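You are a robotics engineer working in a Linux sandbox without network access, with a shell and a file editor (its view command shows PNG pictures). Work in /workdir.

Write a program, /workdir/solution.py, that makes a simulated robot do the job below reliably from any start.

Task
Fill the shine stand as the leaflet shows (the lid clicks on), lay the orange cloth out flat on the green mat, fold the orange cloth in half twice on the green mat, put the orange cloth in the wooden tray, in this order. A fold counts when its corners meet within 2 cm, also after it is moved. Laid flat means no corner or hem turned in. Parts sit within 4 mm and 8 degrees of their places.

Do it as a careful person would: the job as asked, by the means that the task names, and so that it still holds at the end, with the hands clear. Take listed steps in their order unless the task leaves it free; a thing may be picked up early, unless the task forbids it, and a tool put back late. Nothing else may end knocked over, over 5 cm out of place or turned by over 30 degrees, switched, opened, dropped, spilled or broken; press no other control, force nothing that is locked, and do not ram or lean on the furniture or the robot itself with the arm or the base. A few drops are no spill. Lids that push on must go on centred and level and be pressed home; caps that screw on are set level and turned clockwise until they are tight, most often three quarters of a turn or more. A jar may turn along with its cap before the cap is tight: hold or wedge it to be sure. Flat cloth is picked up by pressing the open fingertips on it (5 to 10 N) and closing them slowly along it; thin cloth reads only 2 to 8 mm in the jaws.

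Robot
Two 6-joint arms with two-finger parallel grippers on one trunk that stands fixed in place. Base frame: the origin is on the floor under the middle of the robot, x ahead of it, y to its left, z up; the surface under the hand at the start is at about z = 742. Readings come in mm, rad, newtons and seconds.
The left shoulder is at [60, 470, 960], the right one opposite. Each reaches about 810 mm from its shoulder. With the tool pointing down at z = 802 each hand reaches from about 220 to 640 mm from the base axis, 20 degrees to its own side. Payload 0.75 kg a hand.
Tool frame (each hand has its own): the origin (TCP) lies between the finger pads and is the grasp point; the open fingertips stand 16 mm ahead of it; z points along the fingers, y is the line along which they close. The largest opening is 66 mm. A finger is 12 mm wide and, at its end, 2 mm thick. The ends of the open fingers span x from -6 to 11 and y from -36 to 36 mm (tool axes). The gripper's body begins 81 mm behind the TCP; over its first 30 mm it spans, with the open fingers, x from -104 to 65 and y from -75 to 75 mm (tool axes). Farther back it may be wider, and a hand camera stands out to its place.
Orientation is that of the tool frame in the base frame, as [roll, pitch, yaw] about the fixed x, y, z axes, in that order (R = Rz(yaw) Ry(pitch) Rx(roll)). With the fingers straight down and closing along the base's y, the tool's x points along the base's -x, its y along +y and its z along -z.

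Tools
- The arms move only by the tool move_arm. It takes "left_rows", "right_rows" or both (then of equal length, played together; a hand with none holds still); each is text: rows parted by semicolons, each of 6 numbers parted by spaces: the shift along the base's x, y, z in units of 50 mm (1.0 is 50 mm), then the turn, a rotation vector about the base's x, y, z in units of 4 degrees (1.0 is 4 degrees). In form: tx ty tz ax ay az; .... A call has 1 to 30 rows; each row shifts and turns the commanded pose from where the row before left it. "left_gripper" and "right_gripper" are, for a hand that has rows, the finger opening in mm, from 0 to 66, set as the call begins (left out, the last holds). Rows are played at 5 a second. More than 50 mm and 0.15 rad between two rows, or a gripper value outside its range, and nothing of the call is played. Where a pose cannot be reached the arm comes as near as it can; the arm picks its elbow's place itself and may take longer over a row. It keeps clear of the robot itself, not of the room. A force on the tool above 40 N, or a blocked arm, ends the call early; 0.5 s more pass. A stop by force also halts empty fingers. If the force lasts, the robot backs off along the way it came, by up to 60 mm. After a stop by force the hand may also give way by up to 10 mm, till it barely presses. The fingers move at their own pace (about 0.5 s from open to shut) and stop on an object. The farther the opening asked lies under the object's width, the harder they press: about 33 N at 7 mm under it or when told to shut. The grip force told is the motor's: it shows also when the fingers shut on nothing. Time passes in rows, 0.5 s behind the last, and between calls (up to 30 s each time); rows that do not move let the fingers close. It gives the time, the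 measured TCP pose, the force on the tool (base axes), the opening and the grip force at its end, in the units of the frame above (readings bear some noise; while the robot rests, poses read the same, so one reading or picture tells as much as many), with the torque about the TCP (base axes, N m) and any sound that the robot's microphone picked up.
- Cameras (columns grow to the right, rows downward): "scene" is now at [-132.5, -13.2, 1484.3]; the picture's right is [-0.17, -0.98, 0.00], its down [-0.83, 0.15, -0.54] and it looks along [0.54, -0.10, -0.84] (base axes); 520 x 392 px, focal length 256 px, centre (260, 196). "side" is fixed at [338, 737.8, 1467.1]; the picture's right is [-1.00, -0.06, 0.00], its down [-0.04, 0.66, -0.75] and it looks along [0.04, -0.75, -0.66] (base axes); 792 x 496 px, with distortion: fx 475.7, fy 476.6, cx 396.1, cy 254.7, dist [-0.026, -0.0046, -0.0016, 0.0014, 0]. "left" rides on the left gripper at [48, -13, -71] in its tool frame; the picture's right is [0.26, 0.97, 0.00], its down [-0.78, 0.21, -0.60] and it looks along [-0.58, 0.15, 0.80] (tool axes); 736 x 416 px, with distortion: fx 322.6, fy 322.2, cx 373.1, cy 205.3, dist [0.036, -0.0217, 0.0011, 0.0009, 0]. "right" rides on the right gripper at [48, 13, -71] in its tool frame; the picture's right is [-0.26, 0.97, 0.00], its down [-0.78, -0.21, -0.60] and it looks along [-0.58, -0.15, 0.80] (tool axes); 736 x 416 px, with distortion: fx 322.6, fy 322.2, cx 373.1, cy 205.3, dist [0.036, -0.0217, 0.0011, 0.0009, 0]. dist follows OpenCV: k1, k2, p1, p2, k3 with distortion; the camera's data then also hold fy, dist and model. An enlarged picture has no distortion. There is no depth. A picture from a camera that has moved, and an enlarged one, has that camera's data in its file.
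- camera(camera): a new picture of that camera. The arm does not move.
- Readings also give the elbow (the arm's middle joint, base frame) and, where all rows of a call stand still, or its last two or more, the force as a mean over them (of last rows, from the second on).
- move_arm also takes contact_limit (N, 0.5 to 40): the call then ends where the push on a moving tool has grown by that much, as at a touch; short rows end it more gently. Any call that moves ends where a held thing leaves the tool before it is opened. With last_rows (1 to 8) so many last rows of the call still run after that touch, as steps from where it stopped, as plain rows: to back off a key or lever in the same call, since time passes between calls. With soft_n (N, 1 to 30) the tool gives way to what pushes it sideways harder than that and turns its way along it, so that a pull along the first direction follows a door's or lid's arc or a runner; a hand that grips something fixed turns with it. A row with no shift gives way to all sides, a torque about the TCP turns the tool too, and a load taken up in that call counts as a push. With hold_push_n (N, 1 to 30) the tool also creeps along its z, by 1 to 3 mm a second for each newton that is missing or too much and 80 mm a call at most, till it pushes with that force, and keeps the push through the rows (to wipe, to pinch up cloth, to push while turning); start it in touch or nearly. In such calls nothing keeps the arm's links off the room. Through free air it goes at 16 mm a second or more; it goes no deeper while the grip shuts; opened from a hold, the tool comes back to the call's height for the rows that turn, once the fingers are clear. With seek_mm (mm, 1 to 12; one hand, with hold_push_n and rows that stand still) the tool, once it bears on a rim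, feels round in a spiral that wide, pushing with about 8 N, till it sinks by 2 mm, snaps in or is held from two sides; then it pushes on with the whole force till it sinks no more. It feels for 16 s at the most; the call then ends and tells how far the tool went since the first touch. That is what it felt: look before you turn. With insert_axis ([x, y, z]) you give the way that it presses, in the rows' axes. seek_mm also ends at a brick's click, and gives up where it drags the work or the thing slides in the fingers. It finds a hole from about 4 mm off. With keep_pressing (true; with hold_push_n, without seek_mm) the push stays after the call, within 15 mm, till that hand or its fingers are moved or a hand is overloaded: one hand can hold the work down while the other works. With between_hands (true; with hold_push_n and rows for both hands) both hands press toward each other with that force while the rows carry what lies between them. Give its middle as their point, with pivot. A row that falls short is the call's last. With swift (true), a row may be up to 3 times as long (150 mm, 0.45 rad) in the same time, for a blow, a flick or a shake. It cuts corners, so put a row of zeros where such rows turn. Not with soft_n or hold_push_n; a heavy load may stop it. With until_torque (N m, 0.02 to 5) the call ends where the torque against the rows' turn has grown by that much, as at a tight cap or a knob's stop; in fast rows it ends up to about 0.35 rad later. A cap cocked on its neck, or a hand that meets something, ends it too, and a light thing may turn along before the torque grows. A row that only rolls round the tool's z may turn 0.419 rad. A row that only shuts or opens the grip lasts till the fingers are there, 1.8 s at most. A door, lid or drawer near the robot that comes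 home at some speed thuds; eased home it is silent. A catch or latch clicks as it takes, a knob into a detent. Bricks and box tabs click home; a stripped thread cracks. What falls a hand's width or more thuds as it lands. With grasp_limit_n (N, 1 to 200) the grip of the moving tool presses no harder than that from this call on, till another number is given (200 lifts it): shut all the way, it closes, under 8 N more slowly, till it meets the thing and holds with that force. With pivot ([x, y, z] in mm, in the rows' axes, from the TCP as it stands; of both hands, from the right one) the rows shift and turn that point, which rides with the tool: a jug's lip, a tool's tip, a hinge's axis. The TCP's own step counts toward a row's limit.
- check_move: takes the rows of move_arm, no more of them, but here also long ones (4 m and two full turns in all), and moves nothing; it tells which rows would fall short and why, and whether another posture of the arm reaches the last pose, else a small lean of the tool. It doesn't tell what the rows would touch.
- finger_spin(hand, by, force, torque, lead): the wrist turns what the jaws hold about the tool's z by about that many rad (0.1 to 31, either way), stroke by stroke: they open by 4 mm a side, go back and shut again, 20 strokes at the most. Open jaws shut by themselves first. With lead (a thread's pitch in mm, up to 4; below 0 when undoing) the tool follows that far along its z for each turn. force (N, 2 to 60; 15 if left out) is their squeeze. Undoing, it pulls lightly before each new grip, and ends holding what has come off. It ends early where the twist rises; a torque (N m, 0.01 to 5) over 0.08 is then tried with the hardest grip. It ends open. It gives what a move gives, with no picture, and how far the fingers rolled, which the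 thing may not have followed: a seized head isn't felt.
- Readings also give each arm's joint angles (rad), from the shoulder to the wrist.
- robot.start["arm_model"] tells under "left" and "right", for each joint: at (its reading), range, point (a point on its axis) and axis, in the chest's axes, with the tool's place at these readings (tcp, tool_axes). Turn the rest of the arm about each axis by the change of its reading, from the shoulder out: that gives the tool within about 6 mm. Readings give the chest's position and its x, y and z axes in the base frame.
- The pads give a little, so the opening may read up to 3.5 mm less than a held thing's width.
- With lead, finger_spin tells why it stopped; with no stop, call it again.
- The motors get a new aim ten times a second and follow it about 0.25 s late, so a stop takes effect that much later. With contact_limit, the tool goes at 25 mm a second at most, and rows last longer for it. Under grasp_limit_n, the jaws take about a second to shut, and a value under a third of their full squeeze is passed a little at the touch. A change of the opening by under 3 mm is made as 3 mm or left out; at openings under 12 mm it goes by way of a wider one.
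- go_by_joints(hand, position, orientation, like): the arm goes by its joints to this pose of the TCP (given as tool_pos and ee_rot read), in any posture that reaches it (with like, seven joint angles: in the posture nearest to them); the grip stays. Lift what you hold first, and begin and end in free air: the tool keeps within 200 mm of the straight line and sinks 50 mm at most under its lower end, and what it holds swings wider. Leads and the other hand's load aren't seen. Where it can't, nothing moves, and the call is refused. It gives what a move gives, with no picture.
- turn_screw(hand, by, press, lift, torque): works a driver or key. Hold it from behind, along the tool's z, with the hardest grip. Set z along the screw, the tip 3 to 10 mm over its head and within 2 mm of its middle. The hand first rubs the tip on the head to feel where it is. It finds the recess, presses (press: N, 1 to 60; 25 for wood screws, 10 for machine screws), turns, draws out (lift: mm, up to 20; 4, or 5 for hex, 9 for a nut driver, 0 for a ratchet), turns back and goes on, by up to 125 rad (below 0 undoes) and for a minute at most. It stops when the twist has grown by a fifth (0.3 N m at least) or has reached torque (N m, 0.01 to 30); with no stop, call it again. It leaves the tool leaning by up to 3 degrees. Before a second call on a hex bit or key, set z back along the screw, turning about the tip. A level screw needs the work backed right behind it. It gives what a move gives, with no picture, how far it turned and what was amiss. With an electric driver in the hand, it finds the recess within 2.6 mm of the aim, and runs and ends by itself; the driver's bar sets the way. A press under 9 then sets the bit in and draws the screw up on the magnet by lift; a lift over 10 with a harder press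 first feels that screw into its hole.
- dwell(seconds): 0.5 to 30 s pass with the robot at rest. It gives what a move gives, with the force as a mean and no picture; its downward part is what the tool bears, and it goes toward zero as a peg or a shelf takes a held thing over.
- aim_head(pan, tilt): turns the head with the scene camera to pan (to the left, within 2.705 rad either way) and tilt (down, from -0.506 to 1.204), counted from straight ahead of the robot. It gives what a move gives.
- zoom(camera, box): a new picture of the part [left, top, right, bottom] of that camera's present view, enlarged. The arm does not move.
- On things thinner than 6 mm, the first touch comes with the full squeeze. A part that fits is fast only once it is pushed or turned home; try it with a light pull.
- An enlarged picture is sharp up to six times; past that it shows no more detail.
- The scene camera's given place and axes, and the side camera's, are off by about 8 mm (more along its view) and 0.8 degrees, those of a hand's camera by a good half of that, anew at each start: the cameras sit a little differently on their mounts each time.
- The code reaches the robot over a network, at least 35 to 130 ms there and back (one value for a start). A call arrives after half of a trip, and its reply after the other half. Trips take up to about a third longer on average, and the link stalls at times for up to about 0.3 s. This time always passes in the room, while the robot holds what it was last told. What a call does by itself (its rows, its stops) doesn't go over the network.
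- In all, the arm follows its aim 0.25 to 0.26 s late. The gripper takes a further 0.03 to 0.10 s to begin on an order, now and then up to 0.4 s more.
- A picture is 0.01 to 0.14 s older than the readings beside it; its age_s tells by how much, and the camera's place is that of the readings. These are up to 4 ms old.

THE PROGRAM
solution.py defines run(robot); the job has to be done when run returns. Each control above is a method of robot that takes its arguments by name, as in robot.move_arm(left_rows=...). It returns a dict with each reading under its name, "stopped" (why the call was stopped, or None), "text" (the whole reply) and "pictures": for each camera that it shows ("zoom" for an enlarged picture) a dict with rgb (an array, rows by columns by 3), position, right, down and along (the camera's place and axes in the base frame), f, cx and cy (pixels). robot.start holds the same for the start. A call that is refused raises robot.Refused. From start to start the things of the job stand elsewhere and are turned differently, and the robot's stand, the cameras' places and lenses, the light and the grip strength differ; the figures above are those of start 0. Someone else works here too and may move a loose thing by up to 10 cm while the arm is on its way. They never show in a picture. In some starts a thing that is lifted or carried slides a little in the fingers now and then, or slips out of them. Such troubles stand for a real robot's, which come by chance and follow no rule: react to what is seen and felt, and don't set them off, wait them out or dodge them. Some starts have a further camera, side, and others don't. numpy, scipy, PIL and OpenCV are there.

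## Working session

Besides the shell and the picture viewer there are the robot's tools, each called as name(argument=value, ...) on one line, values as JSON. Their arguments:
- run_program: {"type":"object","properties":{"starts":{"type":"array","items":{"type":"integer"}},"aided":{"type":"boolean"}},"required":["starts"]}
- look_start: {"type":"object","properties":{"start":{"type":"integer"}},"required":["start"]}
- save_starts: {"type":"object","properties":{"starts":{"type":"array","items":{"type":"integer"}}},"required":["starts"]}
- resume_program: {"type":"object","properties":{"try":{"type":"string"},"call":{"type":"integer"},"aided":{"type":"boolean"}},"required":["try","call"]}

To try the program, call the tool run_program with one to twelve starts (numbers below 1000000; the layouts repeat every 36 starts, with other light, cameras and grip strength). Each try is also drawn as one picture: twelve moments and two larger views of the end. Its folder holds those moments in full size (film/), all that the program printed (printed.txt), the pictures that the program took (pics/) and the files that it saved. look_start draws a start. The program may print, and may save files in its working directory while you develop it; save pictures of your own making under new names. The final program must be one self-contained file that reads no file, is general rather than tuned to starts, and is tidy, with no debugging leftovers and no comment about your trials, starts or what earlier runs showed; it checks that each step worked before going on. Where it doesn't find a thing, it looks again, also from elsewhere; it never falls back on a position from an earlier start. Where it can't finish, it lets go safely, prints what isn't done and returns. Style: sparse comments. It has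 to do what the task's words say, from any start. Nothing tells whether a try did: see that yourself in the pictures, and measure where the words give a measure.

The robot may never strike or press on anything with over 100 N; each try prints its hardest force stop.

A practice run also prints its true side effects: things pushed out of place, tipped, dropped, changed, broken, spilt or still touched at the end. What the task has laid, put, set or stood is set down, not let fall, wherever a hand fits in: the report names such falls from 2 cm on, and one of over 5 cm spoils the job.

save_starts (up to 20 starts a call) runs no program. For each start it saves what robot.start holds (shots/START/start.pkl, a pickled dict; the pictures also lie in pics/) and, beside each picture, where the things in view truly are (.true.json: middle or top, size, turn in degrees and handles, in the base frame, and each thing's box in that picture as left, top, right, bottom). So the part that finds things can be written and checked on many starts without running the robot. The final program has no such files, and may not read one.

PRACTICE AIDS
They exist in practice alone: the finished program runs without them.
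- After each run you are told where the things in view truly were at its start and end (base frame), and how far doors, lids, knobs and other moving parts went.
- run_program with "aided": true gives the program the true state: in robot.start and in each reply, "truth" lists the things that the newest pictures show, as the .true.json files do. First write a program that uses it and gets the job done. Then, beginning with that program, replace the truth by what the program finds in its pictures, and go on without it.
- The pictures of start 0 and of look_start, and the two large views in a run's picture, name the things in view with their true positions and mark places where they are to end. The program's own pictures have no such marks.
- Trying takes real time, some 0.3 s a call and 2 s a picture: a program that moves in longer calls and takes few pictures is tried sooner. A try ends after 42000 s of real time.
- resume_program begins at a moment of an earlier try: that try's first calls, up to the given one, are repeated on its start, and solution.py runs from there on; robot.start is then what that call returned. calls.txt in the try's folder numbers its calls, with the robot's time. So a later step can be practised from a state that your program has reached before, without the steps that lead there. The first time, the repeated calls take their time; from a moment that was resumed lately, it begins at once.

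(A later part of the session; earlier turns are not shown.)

run_program(starts=[1,2,3,4,5,6,8,9,10,11,12,13], aided=true)

```text
start 1: the program ran to its end; ended at 166 s after 128 calls; force stops 0; side effects: none; picture: runs/023_start1/film.png
truly, at the start (base frame, mm): small wax tin middle [241.0, 160.0, 754.0], turned 138.0 degrees; white lotion bottle middle [260.0, 334.0, 775.0], turned 57.0 degrees; red shine brush middle [347.0, 161.0, 756.0], turned 128.0 degrees; dauber middle [355.0, 330.0, 797.0], turned -90.0 degrees; blue tin lid middle [252.0, 263.0, 745.0], turned 96.0 degrees; orange cloth middle [457.0, -59.0, 753.0], its own corners [[545.0, 43.0, 744.0], [607.0, -102.0, 743.0], [417.0, -199.0, 743.0], [280.0, 29.0, 743.0]], 52% lying open; green mat top [445.0, -100.0, 742.0], turned -90.0 degrees; wooden tray top [415.0, -450.0, 745.0], turned -90.0 degrees; cork filler middle [410.0, 450.0, 762.0], turned 0.0 degrees; steel shank middle [305.0, 450.0, 762.0], turned 0.0 degrees; dark heel lift middle [410.0, 541.0, 763.0], turned -90.0 degrees; steel toe plate middle [516.0, 538.0, 761.0], turned -90.0 degrees; pale heel lift middle [305.0, 541.0, 763.0], turned -90.0 degrees; pale heel lift middle [410.0, 636.0, 763.0], turned -90.0 degrees; ribbed top piece middle [515.0, 636.0, 763.0], turned -90.0 degrees; dark heel lift middle [305.0, 636.0, 763.0], turned -90.0 degrees
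truly, at the end (base frame, mm): small wax tin middle [445.0, 275.0, 762.0], turned 108.0 degrees; white lotion bottle middle [445.0, 180.0, 783.0], turned 57.0 degrees; red shine brush middle [506.0, 249.0, 763.0], turned 89.0 degrees; dauber middle [506.0, 159.0, 801.0], turned -92.0 degrees; blue tin lid middle [445.0, 275.0, 774.0], turned 96.0 degrees; orange cloth middle [457.0, -59.0, 753.0], its own corners [[545.0, 43.0, 744.0], [607.0, -102.0, 743.0], [417.0, -199.0, 743.0], [280.0, 29.0, 743.0]], 52% lying open; green mat top [445.0, -100.0, 742.0], turned -90.0 degrees; wooden tray top [415.0, -450.0, 745.0], turned -90.0 degrees; steel shank middle [305.0, 450.0, 762.0], turned 0.0 degrees; pale heel lift middle [305.0, 541.0, 763.0], turned -90.0 degrees; cork filler middle [410.0, 450.0, 762.0], turned 0.0 degrees; dark heel lift middle [410.0, 541.0, 763.0], turned -90.0 degrees; wooden tray middle [415.0, -450.0, 753.0], turned -90.0 degrees; dark heel lift middle [305.0, 636.0, 763.0], turned -90.0 degrees; pale heel lift middle [410.0, 636.0, 763.0], turned -90.0 degrees; steel toe plate middle [516.0, 538.0, 761.0], turned -90.0 degrees

start 2: the program ran to its end; ended at 175 s after 136 calls; force stops 0; side effects: none; picture: runs/023_start2/film.png
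truly, at the start (base frame, mm): small wax tin middle [346.0, 220.0, 754.0], turned -91.0 degrees; white lotion bottle middle [277.0, 337.0, 775.0], turned 16.0 degrees; red shine brush middle [412.0, 205.0, 755.0], turned -93.0 degrees; dauber middle [405.0, 330.0, 797.0], turned -90.0 degrees; blue tin lid middle [487.0, 374.0, 745.0], turned 3.0 degrees; orange cloth middle [465.0, -57.0, 753.0], its own corners [[538.0, 55.0, 744.0], [622.0, -76.0, 743.0], [438.0, -206.0, 743.0], [276.0, 5.0, 743.0]], 52% lying open; green mat top [495.0, -100.0, 742.0], turned -90.0 degrees; wooden tray top [465.0, -450.0, 745.0], turned -90.0 degrees; steel shank middle [355.0, 450.0, 762.0], turned 0.0 degrees; cork filler middle [460.0, 450.0, 762.0], turned 0.0 degrees
truly, at the end (base frame, mm): small wax tin middle [495.0, 275.0, 762.0], turned -73.0 degrees; white lotion bottle middle [495.0, 180.0, 783.0], turned 16.0 degrees; red shine brush middle [555.0, 249.0, 763.0], turned -90.0 degrees; dauber middle [555.0, 159.0, 801.0], turned -106.0 degrees; blue tin lid middle [495.0, 275.0, 774.0], turned -73.0 degrees; orange cloth middle [465.0, -57.0, 753.0], its own corners [[538.0, 55.0, 744.0], [622.0, -76.0, 743.0], [438.0, -206.0, 743.0], [276.0, 5.0, 743.0]], 52% lying open; green mat top [495.0, -100.0, 742.0], turned -90.0 degrees; wooden tray top [465.0, -450.0, 745.0], turned -90.0 degrees; steel shank middle [355.0, 450.0, 762.0], turned 0.0 degrees; pale heel lift middle [355.0, 541.0, 763.0], turned -90.0 degrees; cork filler middle [460.0, 450.0, 762.0], turned 0.0 degrees; dark heel lift middle [355.0, 636.0, 763.0], turned -90.0 degrees; dark heel lift middle [460.0, 541.0, 763.0], turned -90.0 degrees; wooden tray middle [465.0, -450.0, 753.0], turned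 -90.0 degrees; pale heel lift middle [460.0, 636.0, 763.0], turned -90.0 degrees; steel toe plate middle [566.0, 538.0, 761.0], turned -90.0 degrees

start 3: the program ran to its end; ended at 202 s after 144 calls; force stops 0; side effects: none; picture: runs/023_start3/film.png
truly, at the start (base frame, mm): small wax tin middle [305.0, 183.0, 754.0], turned 148.0 degrees; white lotion bottle middle [502.0, 366.0, 775.0], turned 154.0 degrees; red shine brush middle [406.0, 233.0, 755.0], turned -81.0 degrees; dauber middle [405.0, 330.0, 797.0], turned -90.0 degrees; blue tin lid middle [332.0, 305.0, 745.0], turned -2.0 degrees; orange cloth middle [461.0, -102.0, 753.0], its own corners [[550.0, -2.0, 744.0], [613.0, -147.0, 743.0], [410.0, -242.0, 743.0], [287.0, -8.0, 743.0]], 52% lying open; green mat top [495.0, -100.0, 742.0], turned -90.0 degrees; wooden tray top [465.0, -450.0, 745.0], turned -90.0 degrees; steel shank middle [355.0, 450.0, 762.0], turned 0.0 degrees; cork filler middle [460.0, 450.0, 762.0], turned 0.0 degrees; pale heel lift middle [355.0, 541.0, 763.0], turned -90.0 degrees; dark heel lift middle [460.0, 541.0, 763.0], turned -90.0 degrees
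truly, at the end (base frame, mm): small wax tin middle [495.0, 275.0, 762.0], turned 177.0 degrees; white lotion bottle middle [496.0, 181.0, 783.0], turned 139.0 degrees; red shine brush middle [555.0, 250.0, 763.0], turned -90.0 degrees; dauber middle [556.0, 159.0, 801.0], turned -107.0 degrees; blue tin lid middle [495.0, 275.0, 774.0], turned -2.0 degrees; orange cloth middle [461.0, -102.0, 753.0], its own corners [[550.0, -2.0, 744.0], [613.0, -147.0, 743.0], [410.0, -242.0, 743.0], [287.0, -8.0, 743.0]], 52% lying open; green mat top [495.0, -100.0, 742.0], turned -90.0 degrees; wooden tray top [465.0, -450.0, 745.0], turned -90.0 degrees; steel shank middle [355.0, 450.0, 762.0], turned 0.0 degrees; pale heel lift middle [355.0, 541.0, 763.0], turned -90.0 degrees; cork filler middle [460.0, 450.0, 762.0], turned 0.0 degrees; dark heel lift middle [355.0, 636.0, 763.0], turned -90.0 degrees; dark heel lift middle [460.0, 541.0, 763.0], turned -90.0 degrees; wooden tray middle [465.0, -450.0, 753.0], turned -90.0 degrees; pale heel lift middle [460.0, 636.0, 763.0], turned -90.0 degrees; steel toe plate middle [566.0, 538.0, 761.0], turned -90.0 degrees

start 4: the program ran to its end; ended at 196 s after 140 calls; force stops 0; side effects: none; picture: runs/023_start4/film.png
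truly, at the start (base frame, mm): small wax tin middle [480.0, 358.0, 754.0], turned 55.0 degrees; white lotion bottle middle [297.0, 305.0, 775.0], turned -129.0 degrees; red shine brush middle [370.0, 193.0, 755.0], turned 87.0 degrees; dauber middle [405.0, 330.0, 797.0], turned -90.0 degrees; blue tin lid middle [298.0, 380.0, 745.0], turned 7.0 degrees; orange cloth middle [519.0, -73.0, 753.0], its own corners [[587.0, 42.0, 745.0], [676.0, -89.0, 743.0], [500.0, -219.0, 743.0], [331.0, -14.0, 743.0]], 52% lying open; green mat top [495.0, -100.0, 742.0], turned -90.0 degrees; wooden tray top [465.0, -450.0, 745.0], turned -90.0 degrees; cork filler middle [460.0, 450.0, 762.0], turned 0.0 degrees; steel shank middle [355.0, 450.0, 762.0], turned 0.0 degrees; dark heel lift middle [460.0, 541.0, 763.0], turned -90.0 degrees; pale heel lift middle [355.0, 541.0, 763.0], turned -90.0 degrees; steel toe plate middle [566.0, 538.0, 761.0], turned -90.0 degrees
truly, at the end (base frame, mm): small wax tin middle [495.0, 276.0, 762.0], turned -51.0 degrees; white lotion bottle middle [497.0, 180.0, 783.0], turned -129.0 degrees; red shine brush middle [556.0, 251.0, 763.0], turned 90.0 degrees; dauber middle [556.0, 159.0, 801.0], turned -109.0 degrees; blue tin lid middle [495.0, 276.0, 774.0], turned 50.0 degrees; orange cloth middle [519.0, -73.0, 753.0], its own corners [[587.0, 42.0, 745.0], [676.0, -89.0, 743.0], [500.0, -219.0, 743.0], [331.0, -14.0, 743.0]], 52% lying open; green mat top [495.0, -100.0, 742.0], turned -90.0 degrees; wooden tray top [465.0, -450.0, 745.0], turned -90.0 degrees; steel shank middle [355.0, 450.0, 762.0], turned 0.0 degrees; pale heel lift middle [355.0, 541.0, 763.0], turned -90.0 degrees; dark heel lift middle [355.0, 636.0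, 763.0], turned -90.0 degrees; cork filler middle [460.0, 450.0, 762.0], turned 0.0 degrees; dark heel lift middle [460.0, 541.0, 763.0], turned -90.0 degrees; wooden tray middle [465.0, -450.0, 753.0], turned -90.0 degrees; pale heel lift middle [460.0, 636.0, 763.0], turned -90.0 degrees; steel toe plate middle [566.0, 538.0, 761.0], turned -90.0 degrees

start 5: the program ran to its end; ended at 192 s after 155 calls; force stops 0; side effects: none; picture: runs/023_start5/film.png
truly, at the start (base frame, mm): small wax tin middle [346.0, 110.0, 754.0], turned 154.0 degrees; white lotion bottle middle [350.0, 237.0, 775.0], turned -147.0 degrees; red shine brush middle [446.0, 107.0, 756.0], turned 115.0 degrees; dauber middle [455.0, 280.0, 797.0], turned -90.0 degrees; blue tin lid middle [590.0, 302.0, 745.0], turned -35.0 degrees; orange cloth middle [527.0, -128.0, 753.0], its own corners [[588.0, -11.0, 744.0], [685.0, -136.0, 743.0], [512.0, -275.0, 743.0], [336.0, -83.0, 743.0]], 51% lying open; green mat top [545.0, -150.0, 742.0], turned -90.0 degrees; wooden tray top [515.0, -500.0, 745.0], turned -90.0 degrees; steel shank middle [405.0, 400.0, 762.0], turned 0.0 degrees; cork filler middle [510.0, 400.0, 762.0], turned 0.0 degrees; pale heel lift middle [405.0, 491.0, 763.0], turned -90.0 degrees
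truly, at the end (base frame, mm): small wax tin middle [545.0, 226.0, 762.0], turned 170.0 degrees; white lotion bottle middle [350.0, 237.0, 775.0], turned -147.0 degrees; red shine brush middle [607.0, 204.0, 773.0], turned 90.0 degrees; dauber middle [455.0, 280.0, 797.0], turned -90.0 degrees; blue tin lid middle [545.0, 226.0, 774.0], turned -79.0 degrees; orange cloth middle [527.0, -128.0, 753.0], its own corners [[588.0, -11.0, 744.0], [685.0, -136.0, 743.0], [512.0, -275.0, 743.0], [336.0, -83.0, 743.0]], 51% lying open; green mat top [545.0, -150.0, 742.0], turned -90.0 degrees; wooden tray top [515.0, -500.0, 745.0], turned -90.0 degrees; pale heel lift middle [405.0, 491.0, 763.0], turned -90.0 degrees; steel shank middle [405.0, 400.0, 762.0], turned 0.0 degrees; dark heel lift middle [405.0, 586.0, 763.0], turned -90.0 degrees; dark heel lift middle [510.0, 491.0, 763.0], turned -90.0 degrees; cork filler middle [510.0, 400.0, 762.0], turned 0.0 degrees; pale heel lift middle [510.0, 586.0, 763.0], turned -90.0 degrees; wooden tray middle [515.0, -500.0, 753.0], turned -90.0 degrees; steel toe plate middle [616.0, 488.0, 761.0], turned -90.0 degrees

start 6: the program ran to its end; ended at 231 s after 172 calls; force stops 1, the hardest at 44 N; side effects: none; picture: runs/023_start6/film.png
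truly, at the start (base frame, mm): small wax tin middle [318.0, 138.0, 756.0], turned -92.0 degrees; white lotion bottle middle [314.0, 367.0, 775.0], turned -25.0 degrees; red shine brush middle [323.0, 255.0, 755.0], turned 140.0 degrees; dauber middle [405.0, 330.0, 797.0], turned -90.0 degrees; blue tin lid middle [543.0, 363.0, 745.0], turned -177.0 degrees; orange cloth middle [486.0, -140.0, 753.0], its own corners [[595.0, -63.0, 744.0], [622.0, -219.0, 743.0], [403.0, -266.0, 743.0], [335.0, -11.0, 743.0]], 52% lying open; green mat top [495.0, -100.0, 742.0], turned -90.0 degrees; wooden tray top [465.0, -450.0, 745.0], turned -90.0 degrees; steel shank middle [355.0, 450.0, 762.0], turned 0.0 degrees; cork filler middle [460.0, 450.0, 762.0], turned 0.0 degrees
truly, at the end (base frame, mm): small wax tin middle [495.0, 275.0, 762.0], turned -80.0 degrees; white lotion bottle middle [314.0, 367.0, 775.0], turned -25.0 degrees; red shine brush middle [567.0, 244.0, 772.0], turned 106.0 degrees; dauber middle [405.0, 330.0, 797.0], turned -90.0 degrees; blue tin lid middle [495.0, 275.0, 774.0], turned -132.0 degrees; orange cloth middle [486.0, -140.0, 753.0], its own corners [[595.0, -63.0, 744.0], [622.0, -219.0, 743.0], [403.0, -266.0, 743.0], [335.0, -11.0, 743.0]], 52% lying open; green mat top [495.0, -100.0, 742.0], turned -90.0 degrees; wooden tray top [465.0, -450.0, 745.0], turned -90.0 degrees; steel shank middle [355.0, 450.0, 762.0], turned 0.0 degrees; pale heel lift middle [355.0, 541.0, 763.0], turned -90.0 degrees; dark heel lift middle [355.0, 636.0, 763.0], turned -90.0 degrees; cork filler middle [460.0, 450.0, 762.0], turned 0.0 degrees; dark heel lift middle [460.0, 541.0, 763.0], turned -90.0 degrees; wooden tray middle [465.0, -450.0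, 753.0], turned -90.0 degrees; pale heel lift middle [460.0, 636.0, 763.0], turned -90.0 degrees; steel toe plate middle [566.0, 538.0, 761.0], turned -90.0 degrees

start 8: the program ran to its end; ended at 188 s after 136 calls; force stops 0; side effects: none; picture: runs/023_start8/film.png
truly, at the start (base frame, mm): small wax tin middle [295.0, 96.0, 754.0], turned 152.0 degrees; white lotion bottle middle [288.0, 283.0, 775.0], turned -95.0 degrees; red shine brush middle [386.0, 135.0, 755.0], turned 112.0 degrees; dauber middle [405.0, 230.0, 797.0], turned -90.0 degrees; blue tin lid middle [295.0, 210.0, 745.0], turned -87.0 degrees; orange cloth middle [543.0, -167.0, 753.0], its own corners [[643.0, -81.0, 744.0], [688.0, -232.0, 743.0], [471.0, -297.0, 743.0], [381.0, -54.0, 743.0]], 52% lying open; green mat top [495.0, -200.0, 742.0], turned -90.0 degrees; wooden tray top [465.0, -550.0, 745.0], turned -90.0 degrees; steel shank middle [355.0, 350.0, 762.0], turned 0.0 degrees; cork filler middle [460.0, 350.0, 762.0], turned 0.0 degrees; pale heel lift middle [355.0, 441.0, 763.0], turned -90.0 degrees
truly, at the end (base frame, mm): small wax tin middle [495.0, 176.0, 762.0], turned -177.0 degrees; white lotion bottle middle [495.0, 81.0, 783.0], turned -109.0 degrees; red shine brush middle [557.0, 150.0, 763.0], turned 90.0 degrees; dauber middle [555.0, 59.0, 801.0], turned -105.0 degrees; blue tin lid middle [495.0, 176.0, 774.0], turned -176.0 degrees; orange cloth middle [543.0, -167.0, 753.0], its own corners [[643.0, -81.0, 744.0], [688.0, -232.0, 743.0], [471.0, -297.0, 743.0], [381.0, -54.0, 743.0]], 52% lying open; green mat top [495.0, -200.0, 742.0], turned -90.0 degrees; wooden tray top [465.0, -550.0, 745.0], turned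 -90.0 degrees; pale heel lift middle [355.0, 441.0, 763.0], turned -90.0 degrees; dark heel lift middle [355.0, 536.0, 763.0], turned -90.0 degrees; steel shank middle [355.0, 350.0, 762.0], turned 0.0 degrees; dark heel lift middle [460.0, 441.0, 763.0], turned -90.0 degrees; pale heel lift middle [460.0, 536.0, 763.0], turned -90.0 degrees; cork filler middle [460.0, 350.0, 762.0], turned 0.0 degrees; wooden tray middle [465.0, -550.0, 753.0], turned -90.0 degrees; steel toe plate middle [566.0, 438.0, 761.0], turned -90.0 degrees

start 9: the program ran to its end; ended at 215 s after 151 calls; force stops 0; side effects: none; picture: runs/023_start9/film.png
truly, at the start (base frame, mm): small wax tin middle [344.0, 170.0, 754.0], turned -172.0 degrees; white lotion bottle middle [506.0, 380.0, 775.0], turned -176.0 degrees; red shine brush middle [409.0, 196.0, 755.0], turned -93.0 degrees; dauber middle [405.0, 330.0, 797.0], turned -90.0 degrees; blue tin lid middle [342.0, 270.0, 745.0], turned 82.0 degrees; orange cloth middle [488.0, -37.0, 753.0], its own corners [[560.0, 77.0, 744.0], [645.0, -59.0, 743.0], [465.0, -181.0, 743.0], [301.0, 25.0, 743.0]], 52% lying open; green mat top [495.0, -100.0, 742.0], turned -90.0 degrees; wooden tray top [465.0, -450.0, 745.0], turned -90.0 degrees; steel shank middle [355.0, 450.0, 762.0], turned 0.0 degrees; wooden tray middle [465.0, -450.0, 753.0], turned -90.0 degrees; cork filler middle [460.0, 450.0, 762.0], turned 0.0 degrees
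truly, at the end (base frame, mm): small wax tin middle [495.0, 275.0, 762.0], turned -167.0 degrees; white lotion bottle middle [497.0, 179.0, 783.0], turned 170.0 degrees; red shine brush middle [556.0, 250.0, 763.0], turned -91.0 degrees; dauber middle [558.0, 158.0, 801.0], turned -102.0 degrees; blue tin lid middle [495.0, 275.0, 774.0], turned 111.0 degrees; orange cloth middle [488.0, -37.0, 753.0], its own corners [[560.0, 77.0, 744.0], [645.0, -59.0, 743.0], [465.0, -181.0, 743.0], [301.0, 25.0, 743.0]], 52% lying open; green mat top [495.0, -100.0, 742.0], turned -90.0 degrees; wooden tray top [465.0, -450.0, 745.0], turned -90.0 degrees; steel shank middle [355.0, 450.0, 762.0], turned 0.0 degrees; pale heel lift middle [355.0, 541.0, 763.0], turned -90.0 degrees; cork filler middle [460.0, 450.0, 762.0], turned 0.0 degrees; dark heel lift middle [460.0, 541.0, 763.0], turned -90.0 degrees; dark heel lift middle [355.0, 636.0, 763.0], turned -90.0 degrees; wooden tray middle [465.0, -450.0, 753.0], turned -90.0 degrees; pale heel lift middle [460.0, 636.0, 763.0], turned -90.0 degrees; steel toe plate middle [566.0, 538.0, 761.0], turned -90.0 degrees

start 10: the program ran to its end; ended at 190 s after 134 calls; force stops 0; side effects: none; picture: runs/023_start10/film.png
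truly, at the start (base frame, mm): small wax tin middle [313.0, 166.0, 754.0], turned 143.0 degrees; white lotion bottle middle [367.0, 384.0, 775.0], turned 167.0 degrees; red shine brush middle [405.0, 229.0, 755.0], turned -80.0 degrees; dauber middle [405.0, 330.0, 797.0], turned -90.0 degrees; blue tin lid middle [320.0, 289.0, 745.0], turned -137.0 degrees; orange cloth middle [512.0, -76.0, 753.0], its own corners [[587.0, 34.0, 743.0], [668.0, -104.0, 743.0], [482.0, -224.0, 743.0], [328.0, -9.0, 745.0]], 52% lying open; green mat top [495.0, -100.0, 742.0], turned -90.0 degrees; wooden tray top [465.0, -450.0, 745.0], turned -90.0 degrees; steel shank middle [355.0, 450.0, 762.0], turned 0.0 degrees; cork filler middle [460.0, 450.0, 762.0], turned 0.0 degrees
truly, at the end (base frame, mm): small wax tin middle [495.0, 276.0, 762.0], turned 157.0 degrees; white lotion bottle middle [495.0, 181.0, 783.0], turned 167.0 degrees; red shine brush middle [556.0, 251.0, 763.0], turned -89.0 degrees; dauber middle [556.0, 159.0, 801.0], turned -90.0 degrees; blue tin lid middle [495.0, 276.0, 774.0], turned -152.0 degrees; orange cloth middle [512.0, -76.0, 753.0], its own corners [[587.0, 34.0, 743.0], [668.0, -104.0, 743.0], [482.0, -224.0, 743.0], [328.0, -9.0, 745.0]], 52% lying open; green mat top [495.0, -100.0, 742.0], turned -90.0 degrees; wooden tray top [465.0, -450.0, 745.0], turned -90.0 degrees; steel shank middle [355.0, 450.0, 762.0], turned 0.0 degrees; pale heel lift middle [355.0, 541.0, 763.0], turned -90.0 degrees; cork filler middle [460.0, 450.0, 762.0], turned 0.0 degrees; dark heel lift middle [355.0, 636.0, 763.0], turned -90.0 degrees; dark heel lift middle [460.0, 541.0, 763.0], turned -90.0 degrees; wooden tray middle [465.0, -450.0,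 753.0], turned -90.0 degrees; pale heel lift middle [460.0, 636.0, 763.0], turned -90.0 degrees; steel toe plate middle [566.0, 538.0, 761.0], turned -90.0 degrees

start 11: the program ran to its end; ended at 171 s after 134 calls; force stops 0; side effects: none; picture: runs/023_start11/film.png
truly, at the start (base frame, mm): small wax tin middle [325.0, 147.0, 754.0], turned -152.0 degrees; white lotion bottle middle [306.0, 364.0, 775.0], turned -131.0 degrees; red shine brush middle [414.0, 207.0, 755.0], turned -83.0 degrees; dauber middle [405.0, 330.0, 797.0], turned -90.0 degrees; blue tin lid middle [334.0, 255.0, 745.0], turned 135.0 degrees; orange cloth middle [540.0, -94.0, 752.0], its own corners [[645.0, -12.0, 744.0], [682.0, -166.0, 743.0], [461.0, -225.0, 743.0], [384.0, 28.0, 743.0]], 53% lying open; green mat top [495.0, -100.0, 742.0], turned -90.0 degrees; wooden tray top [465.0, -450.0, 745.0], turned -90.0 degrees; steel shank middle [355.0, 450.0, 762.0], turned 0.0 degrees; cork filler middle [460.0, 450.0, 762.0], turned 0.0 degrees; pale heel lift middle [355.0, 541.0, 763.0], turned -90.0 degrees; dark heel lift middle [460.0, 541.0, 763.0], turned -90.0 degrees
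truly, at the end (base frame, mm): small wax tin middle [495.0, 274.0, 762.0], turned -137.0 degrees; white lotion bottle middle [495.0, 181.0, 783.0], turned -130.0 degrees; red shine brush middle [555.0, 250.0, 763.0], turned -90.0 degrees; dauber middle [555.0, 159.0, 801.0], turned -105.0 degrees; blue tin lid middle [495.0, 274.0, 774.0], turned 158.0 degrees; orange cloth middle [540.0, -94.0, 752.0], its own corners [[645.0, -12.0, 744.0], [682.0, -166.0, 743.0], [461.0, -225.0, 743.0], [384.0, 28.0, 743.0]], 53% lying open; green mat top [495.0, -100.0, 742.0], turned -90.0 degrees; wooden tray top [465.0, -450.0, 745.0], turned -90.0 degrees; steel shank middle [355.0, 450.0, 762.0], turned 0.0 degrees; pale heel lift middle [355.0, 541.0, 763.0], turned -90.0 degrees; cork filler middle [460.0, 450.0, 762.0], turned 0.0 degrees; dark heel lift middle [355.0, 636.0, 763.0], turned -90.0 degrees; dark heel lift middle [460.0, 541.0, 763.0], turned -90.0 degrees; wooden tray middle [465.0, -450.0, 753.0], turned -90.0 degrees; pale heel lift middle [460.0, 636.0, 763.0], turned -90.0 degrees; steel toe plate middle [566.0, 538.0, 761.0], turned -90.0 degrees

start 12: the program ran to its end; ended at 201 s after 142 calls; force stops 0; side effects: none; picture: runs/023_start12/film.png
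truly, at the start (base frame, mm): small wax tin middle [349.0, 92.0, 754.0], turned -71.0 degrees; white lotion bottle middle [372.0, 274.0, 775.0], turned 178.0 degrees; red shine brush middle [445.0, 120.0, 755.0], turned -109.0 degrees; dauber middle [455.0, 230.0, 797.0], turned -90.0 degrees; blue tin lid middle [451.0, 293.0, 745.0], turned 69.0 degrees; orange cloth middle [505.0, -187.0, 753.0], its own corners [[593.0, -87.0, 744.0], [657.0, -232.0, 743.0], [455.0, -328.0, 743.0], [330.0, -96.0, 743.0]], 52% lying open; green mat top [545.0, -200.0, 742.0], turned -90.0 degrees; wooden tray top [515.0, -550.0, 745.0], turned -90.0 degrees; wooden tray middle [515.0, -550.0, 753.0], turned -90.0 degrees; steel shank middle [405.0, 350.0, 762.0], turned 0.0 degrees
truly, at the end (base frame, mm): small wax tin middle [547.0, 174.0, 762.0], turned -41.0 degrees; white lotion bottle middle [546.0, 81.0, 783.0], turned 164.0 degrees; red shine brush middle [607.0, 150.0, 763.0], turned 89.0 degrees; dauber middle [606.0, 58.0, 801.0], turned -74.0 degrees; blue tin lid middle [547.0, 174.0, 774.0], turned -110.0 degrees; orange cloth middle [505.0, -187.0, 753.0], its own corners [[593.0, -87.0, 744.0], [657.0, -232.0, 743.0], [455.0, -328.0, 743.0], [330.0, -96.0, 743.0]], 52% lying open; green mat top [545.0, -200.0, 742.0], turned -90.0 degrees; wooden tray top [515.0, -550.0, 745.0], turned -90.0 degrees; pale heel lift middle [405.0, 441.0, 763.0], turned -90.0 degrees; dark heel lift middle [405.0, 536.0, 763.0], turned -90.0 degrees; steel shank middle [405.0, 350.0, 762.0], turned 0.0 degrees; dark heel lift middle [510.0, 441.0, 763.0], turned -90.0 degrees; pale heel lift middle [510.0, 536.0, 763.0], turned -90.0 degrees; cork filler middle [510.0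, 350.0, 762.0], turned 0.0 degrees; wooden tray middle [515.0, -550.0, 753.0], turned -90.0 degrees; steel toe plate middle [616.0, 438.0, 761.0], turned -90.0 degrees

start 13: the program ran to its end; ended at 195 s after 139 calls; force stops 0; side effects: none; picture: runs/023_start13/film.png
truly, at the start (base frame, mm): small wax tin middle [331.0, 129.0, 754.0], turned -23.0 degrees; white lotion bottle middle [351.0, 288.0, 775.0], turned -96.0 degrees; red shine brush middle [439.0, 118.0, 755.0], turned 20.0 degrees; dauber middle [455.0, 280.0, 797.0], turned -90.0 degrees; blue tin lid middle [340.0, 217.0, 745.0], turned -145.0 degrees; orange cloth middle [578.0, -201.0, 753.0], its own corners [[678.0, -114.0, 744.0], [723.0, -265.0, 743.0], [512.0, -332.0, 743.0], [418.0, -89.0, 743.0]], 52% lying open; green mat top [545.0, -150.0, 742.0], turned -90.0 degrees; wooden tray top [515.0, -500.0, 745.0], turned -90.0 degrees; steel shank middle [405.0, 400.0, 762.0], turned 0.0 degrees; cork filler middle [510.0, 400.0, 762.0], turned 0.0 degrees; pale heel lift middle [405.0, 491.0, 763.0], turned -90.0 degrees
truly, at the end (base frame, mm): small wax tin middle [545.0, 226.0, 762.0], turned -9.0 degrees; white lotion bottle middle [546.0, 131.0, 783.0], turned -96.0 degrees; red shine brush middle [606.0, 201.0, 763.0], turned -91.0 degrees; dauber middle [606.0, 109.0, 801.0], turned -91.0 degrees; blue tin lid middle [545.0, 226.0, 774.0], turned 125.0 degrees; orange cloth middle [578.0, -201.0, 753.0], its own corners [[678.0, -114.0, 744.0], [723.0, -265.0, 743.0], [512.0, -332.0, 743.0], [418.0, -89.0, 743.0]], 52% lying open; green mat top [545.0, -150.0, 742.0], turned -90.0 degrees; wooden tray top [515.0, -500.0, 745.0],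 turned -90.0 degrees; pale heel lift middle [405.0, 491.0, 763.0], turned -90.0 degrees; steel shank middle [405.0, 400.0, 762.0], turned 0.0 degrees; dark heel lift middle [405.0, 586.0, 763.0], turned -90.0 degrees; dark heel lift middle [510.0, 491.0, 763.0], turned -90.0 degrees; cork filler middle [510.0, 400.0, 762.0], turned 0.0 degrees; wooden tray middle [515.0, -500.0, 753.0], turned -90.0 degrees; pale heel lift middle [510.0, 586.0, 763.0], turned -90.0 degrees; steel toe plate middle [616.0, 488.0, 761.0], turned -90.0 degrees
```

```bash
cd /workdir; for d in runs/023_*; do echo "$d: $(grep -E 'ALL|TROUBLE|STOPPED|REFUSED|TEXT' $d/log.txt | grep -v snap | cut -c1-110 | tr '\n' '|')"; done; for n in 5 6; do echo == $n; sed -n '/plan brush/,$p' runs/023_start$n/log.txt; done
```

```text
runs/023_start1: ALL FILLED|
runs/023_start10: ALL FILLED|
runs/023_start11: TROUBLE the dauber was not found|
runs/023_start12: ALL FILLED|
runs/023_start13: TROUBLE the dauber was not found|
runs/023_start2: TROUBLE the dauber was not found|
runs/023_start3: TROUBLE the dauber was not found|
runs/023_start4: TROUBLE the dauber was not found|
runs/023_start5: TEXT 96 left hand out of reach, approached as far as the arm can: row 1 (row 1: joint 2 at its end (1 is at th|TEXT 98 left hand out of reach, approached as far as the arm can: row 1 (row 1: joint 2 at its end (1 is at th|TEXT 100 left hand out of reach, approached as far as the arm can: row 1 (row 1: joint 2 at its end (1 is at t|TEXT 110 left hand out of reach, approached as far as the arm can: row 1 (row 1: joint 2 at its end (1 is at t|TEXT 112 left hand out of reach, approached as far as the arm can: row 1 (row 1: joint 2 at its end (1 is at t|TEXT 114 left hand out of reach, approached as far as the arm can: row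 1 (row 1: joint 2 at its end (1 is at t|TEXT 116 left hand out of reach, approached as far as the arm can: row 1 (row 1: joint 2 at its end (1 is at t|TEXT 126 left hand out of reach, approached as far as the arm can: row 1 (row 1: joint 2 at its end (1 is at t|TEXT 128 left hand out of reach, approached as far as the arm can: row 1 (row 1: joint 2 at its end (1 is at t|TEXT 130 left hand out of reach, approached as far as the arm can: row 1 (row 1: joint 2 at its end (1 is at t|TEXT 132 left hand out of reach, approached as far as the arm can: row 1 (row 1: joint 2 at its end (1 is at t|TROUBLE the brush is out of reach|
runs/023_start6: STOPPED 21 stopped in row 5 (left hand): the held thing left the tool; the commanded pose is now the measured |TEXT 109 left hand out of reach, approached as far as the arm can: row 2 (row 2: joint 2 at its end (1 is at t|TEXT 111 left hand out of reach, approached as far as the arm can: row 3 (row 3: joint 2 at its end (1 is at t|TEXT 113 left hand out of reach, approached as far as the arm can: row 4 (row 4: joint 2 at its end (1 is at t|TEXT 115 left hand out of reach, approached as far as the arm can: row 3 (row 3: joint 2 at its end (1 is at t|TEXT 117 left hand out of reach, approached as far as the arm can: row 11 (row 11: joint 2 at its end (1 is at|TEXT 119 left hand out of reach, approached as far as the arm can: row 1 (row 1: joint 2 at its end (1 is at t|TEXT 121 left hand out of reach, approached as far as the arm can: row 1 (row 1: joint 2 at its end (1 is at t|TEXT 123 left hand out of reach, approached as far as the arm can: row 1 (row 1: joint 2 at its end (1 is at t|TEXT 126 left hand out of reach, approached as far as the arm can: row 10 (row 10: joint 2 at its end (1 is at|TEXT 130 left hand out of reach, approached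 as far as the arm can: row 6 (row 6: joint 2 at its end (1 is at t|TEXT 132 left hand out of reach, approached as far as the arm can: row 3 (row 3: joint 2 at its end (1 is at t|TEXT 134 left hand out of reach, approached as far as the arm can: row 4 (row 4: joint 2 at its end (1 is at t|TEXT 136 left hand out of reach, approached as far as the arm can: row 4 (row 4: joint 2 at its end (1 is at t|TEXT 138 left hand out of reach, approached as far as the arm can: row 12 (row 12: joint 2 at its end (1 is at|TEXT 140 left hand out of reach, approached as far as the arm can: row 1 (row 1: joint 2 at its end (1 is at t|TEXT 142 left hand out of reach, approached as far as the arm can: row 1 (row 1: joint 2 at its end (1 is at t|TEXT 144 left hand out of reach, approached as far as the arm can: row 1 (row 1: joint 2 at its end (1 is at t|TEXT 147 left hand out of reach, approached as far as the arm can: row 6 (row 6: joint 2 at its end (1 is at t|STOPPED 165 stopped in row 4 (left hand): the force on the tool passed its limit at 44 N (the readings are fro|TROUBLE not put brush|
runs/023_start8: ALL FILLED|
runs/023_start9: STOPPED 23 stopped in row 5 (left hand): the held thing left the tool; the commanded pose is now the measured |ALL FILLED|
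== 5
plan brush 1.4 [ 16.  -63.8 -89.6]
  near 29 0.52 [ 1.5 -1.5  0. ] TRUE -2.1 1.5 1.0 t1
  down 77 l -0.1 1.1 -1.5 F0 0 2 o47.8
  shut 78 l -0.2 1.3 -1.6 F-2 2 4 o34.2
  in hand 0.87 [ 2.1 -0.3 -2. ] [-3.  -0.4 -0. ] TRUE -0.7 -1.0 -2.0 t2
  over 84 l 0.0 -0.2 0.4 F-2 1 -2 o34.2
  rim 85 l 1.2 -0.3 1.1 F7 -2 8 o34.2
  seated 86 l 1.4 -0.4 6.7 F0 1 14 o34.2
  in hand 0.83 [-0.  -0.  -0.3] [ 0.1 -4.3  1. ] TRUE 0.1 0.1 -1.2 t6
  over 94 l -3.0 0.6 -2.0 F4 -1 2 o34.2
  rim 95 l -1.5 0.4 2.8 F2 0 14 o34.2
TEXT 96 left hand out of reach, approached as far as the arm can: row 1 (row 1: joint 2 at its end (1 is at the shoulder); short by 8.0 mm and 0.017 rad)
  stir 97 l 0.0 0.0 0.0 F-10 5 1 o34.2
TEXT 98 left hand out of reach, approached as far as the arm can: row 1 (row 1: joint 2 at its end (1 is at the shoulder); short by 6.0 mm and 0.017 rad)
  stir 99 l 0.0 0.0 0.0 F-7 3 -1 o34.2
TEXT 100 left hand out of reach, approached as far as the arm can: row 1 (row 1: joint 2 at its end (1 is at the shoulder); short by 6.0 mm and 0.017 rad)
  stir 101 l 0.0 0.0 0.0 F-8 4 1 o34.2
  in hand 0.85 [-0.   0.2 -1.5] [-0.   0.6  1. ] TRUE -1.1 -0.8 -2.0 t6
  over 109 l -3.9 1.3 -2.6 F7 -4 6 o34.2
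TEXT 110 left hand out of reach, approached as far as the arm can: row 1 (row 1: joint 2 at its end (1 is at the shoulder); short by 7.0 mm and 0.0 rad)
  rim 111 l 0.0 0.0 0.0 F-9 4 0 o34.2
TEXT 112 left hand out of reach, approached as far as the arm can: row 1 (row 1: joint 2 at its end (1 is at the shoulder); short by 7.0 mm and 0.017 rad)
  stir 113 l 0.0 0.0 0.0 F-2 0 4 o34.2
TEXT 114 left hand out of reach, approached as far as the arm can: row 1 (row 1: joint 2 at its end (1 is at the shoulder); short by 8.0 mm and 0.017 rad)
  stir 115 l 0.0 0.0 0.0 F4 -1 3 o34.2
TEXT 116 left hand out of reach, approached as far as the arm can: row 1 (row 1: joint 2 at its end (1 is at the shoulder); short by 8.0 mm and 0.017 rad)
  stir 117 l 0.0 0.0 0.0 F6 -3 3 o34.2
  in hand 0.84 [ 0.   0.  -0.3] [-0.  -0.3 -0.1] TRUE -1.2 -0.6 -1.7 t7
  over 125 l -4.1 1.3 -3.0 F-5 2 5 o34.2
TEXT 126 left hand out of reach, approached as far as the arm can: row 1 (row 1: joint 2 at its end (1 is at the shoulder); short by 18.0 mm and 0.017 rad)
  rim 127 l 0.0 0.0 0.0 F6 -3 4 o34.2
TEXT 128 left hand out of reach, approached as far as the arm can: row 1 (row 1: joint 2 at its end (1 is at the shoulder); short by 8.0 mm and 0.017 rad)
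  stir 129 l 0.0 0.0 0.0 F-8 3 2 o34.2
TEXT 130 left hand out of reach, approached as far as the arm can: row 1 (row 1: joint 2 at its end (1 is at the shoulder); short by 9.0 mm and 0.017 rad)
  stir 131 l 0.0 0.0 0.0 F0 0 2 o34.2
TEXT 132 left hand out of reach, approached as far as the arm can: row 1 (row 1: joint 2 at its end (1 is at the shoulder); short by 9.0 mm and 0.017 rad)
  stir 133 l 0.0 0.0 0.0 F-7 2 3 o34.2
  placed 0.6 [-8.6  4.9  7.2] [-3.7  1.7 -2.3] TRUE -10.6 4.8 10.0 t0
  survey [1.0, 0.99, 0.67]
plan brush -7.2 [ 16.  -88.2 -89.6]
  near -3 0.0 [0. 0. 0.] TRUE -16.5 -5.7 18.0 t0
  survey [1.0, 0.99, 0.7]
plan brush -7.2 [ 16.  -88.3 -89.6]
  near -3 0.0 [0. 0. 0.] TRUE -16.9 -5.8 18.0 t0
  survey [0.52, 0.99, 0.67]
TROUBLE the brush is out of reach
state filled at call 155
== 6
plan brush 9.2 [-28.  -40.  -89.8]
  near 23 0.58 [-0.3  0.4  0. ] TRUE 1.2 0.1 0.0 t0
  down 81 l -0.0 -0.1 0.1 F-3 1 2 o48.3
  shut 82 l 0.9 -0.5 -0.6 F0 -1 3 o34.0
  in hand 0.89 [ 1.  -0.5 -0.4] [0.1 0.1 0.1] TRUE -0.2 -0.9 -1.1 t1
  over 90 l 1.6 -1.8 1.3 F0 0 2 o34.0
  rim 91 l 0.7 -0.7 3.3 F0 0 4 o34.0
  stir 92 l 1.0 0.0 1.3 F10 -6 -1 o34.0
  seated 93 l 1.5 0.2 4.9 F6 -4 12 o34.0
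  in hand 0.88 [ 0.3  0.  -0.4] [ 0.1 -5.6  0.1] TRUE -0.1 -0.6 -0.8 t6
  over 101 l -0.1 -0.5 1.0 F-2 2 -2 o34.0
  rim 102 l 1.1 -1.1 3.9 F-8 6 4 o34.0
  stir 103 l 0.3 -0.0 1.1 F11 -7 -2 o34.0
  seated 104 l 0.4 0.6 5.4 F-1 0 9 o34.0
  in hand 0.94 [ 0.7 -0.  -1. ] [-0.1 -5.8  0.6] TRUE -1.2 -0.1 -2.1 t6
TEXT 109 left hand out of reach, approached as far as the arm can: row 2 (row 2: joint 2 at its end (1 is at the shoulder); short by 4.0 mm and 0.035 rad)
TEXT 111 left hand out of reach, approached as far as the arm can: row 3 (row 3: joint 2 at its end (1 is at the shoulder); short by 5.0 mm and 0.017 rad)
TEXT 113 left hand out of reach, approached as far as the arm can: row 4 (row 4: joint 2 at its end (1 is at the shoulder); short by 10.0 mm and 0.017 rad)
TEXT 115 left hand out of reach, approached as far as the arm can: row 3 (row 3: joint 2 at its end (1 is at the shoulder); short by 10.0 mm and 0.017 rad)
  over 116 l 0.0 0.0 0.0 F3 -2 -1 o34.0
TEXT 117 left hand out of reach, approached as far as the arm can: row 11 (row 11: joint 2 at its end (1 is at the shoulder); short by 3.0 mm and 0.017 rad)
  rim 118 l 0.0 0.0 0.0 F-10 8 2 o34.0
TEXT 119 left hand out of reach, approached as far as the arm can: row 1 (row 1: joint 2 at its end (1 is at the shoulder); short by 19.0 mm and 0.035 rad)
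  stir 120 l 0.0 0.0 0.0 F-6 5 -1 o34.0
TEXT 121 left hand out of reach, approached as far as the arm can: row 1 (row 1: joint 2 at its end (1 is at the shoulder); short by 24.0 mm and 0.052 rad)
  stir 122 l 0.0 0.0 0.0 F-7 4 1 o34.0
TEXT 123 left hand out of reach, approached as far as the arm can: row 1 (row 1: joint 2 at its end (1 is at the shoulder); short by 23.0 mm and 0.052 rad)
  stir 124 l 0.0 0.0 0.0 F2 -1 0 o34.0
TEXT 126 left hand out of reach, approached as far as the arm can: row 10 (row 10: joint 2 at its end (1 is at the shoulder); short by 5.0 mm and 0.017 rad)
  in hand 1.0 [ 0.2  0.  -0. ] [-0.1  0.1 -0. ] TRUE -2.1 -0.2 -2.0 t4
TEXT 130 left hand out of reach, approached as far as the arm can: row 6 (row 6: joint 2 at its end (1 is at the shoulder); short by 5.0 mm and 0.017 rad)
TEXT 132 left hand out of reach, approached as far as the arm can: row 3 (row 3: joint 2 at its end (1 is at the shoulder); short by 7.0 mm and 0.017 rad)
TEXT 134 left hand out of reach, approached as far as the arm can: row 4 (row 4: joint 2 at its end (1 is at the shoulder); short by 10.0 mm and 0.017 rad)
TEXT 136 left hand out of reach, approached as far as the arm can: row 4 (row 4: joint 2 at its end (1 is at the shoulder); short by 7.0 mm and 0.017 rad)
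  over 137 l 0.0 0.0 0.0 F4 -4 -1 o34.0
TEXT 138 left hand out of reach, approached as far as the arm can: row 12 (row 12: joint 2 at its end (1 is at the shoulder); short by 3.0 mm and 0.017 rad)
  rim 139 l 0.0 0.0 0.0 F3 -2 -1 o34.0
TEXT 140 left hand out of reach, approached as far as the arm can: row 1 (row 1: joint 2 at its end (1 is at the shoulder); short by 20.0 mm and 0.035 rad)
  stir 141 l 0.0 0.0 0.0 F-9 6 1 o34.0
TEXT 142 left hand out of reach, approached as far as the arm can: row 1 (row 1: joint 2 at its end (1 is at the shoulder); short by 22.0 mm and 0.035 rad)
  stir 143 l 0.0 0.0 0.0 F1 0 -1 o34.0
TEXT 144 left hand out of reach, approached as far as the arm can: row 1 (row 1: joint 2 at its end (1 is at the shoulder); short by 20.0 mm and 0.035 rad)
  stir 145 l 0.0 0.0 0.0 F-7 4 0 o34.0
TEXT 147 left hand out of reach, approached as far as the arm can: row 6 (row 6: joint 2 at its end (1 is at the shoulder); short by 5.0 mm and 0.017 rad)
  placed 0.43 [11.4 -4.2  2.8] [-1.2 -9.4 12.9] TRUE 9.3 -6.0 9.0 t20
  survey [0.96, 0.99, 0.72]
plan brush -3.4 [  0.  -69.3 -89.8]
  near -3 0.0 [0. 0. 0.] TRUE -14.2 -6.6 17.0 t20
  survey [0.92, 0.99, 0.72]
plan brush -3.4 [  0.  -69.4 -89.8]
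  near -3 0.0 [0. 0. 0.] TRUE -14.0 -6.7 17.0 t20
STOPPED 165 stopped in row 4 (left hand): the force on the tool passed its limit at 44 N (the readings are from after the stop); the commanded pose is now the measured one
  survey [0.86, 0.99, 0.72]
plan brush -3.3 [  0.  -67.  -89.8]
  near -3 0.0 [0. 0. 0.] TRUE -15.6 -6.4 17.0 t21
TROUBLE not put brush
state filled at call 172
```

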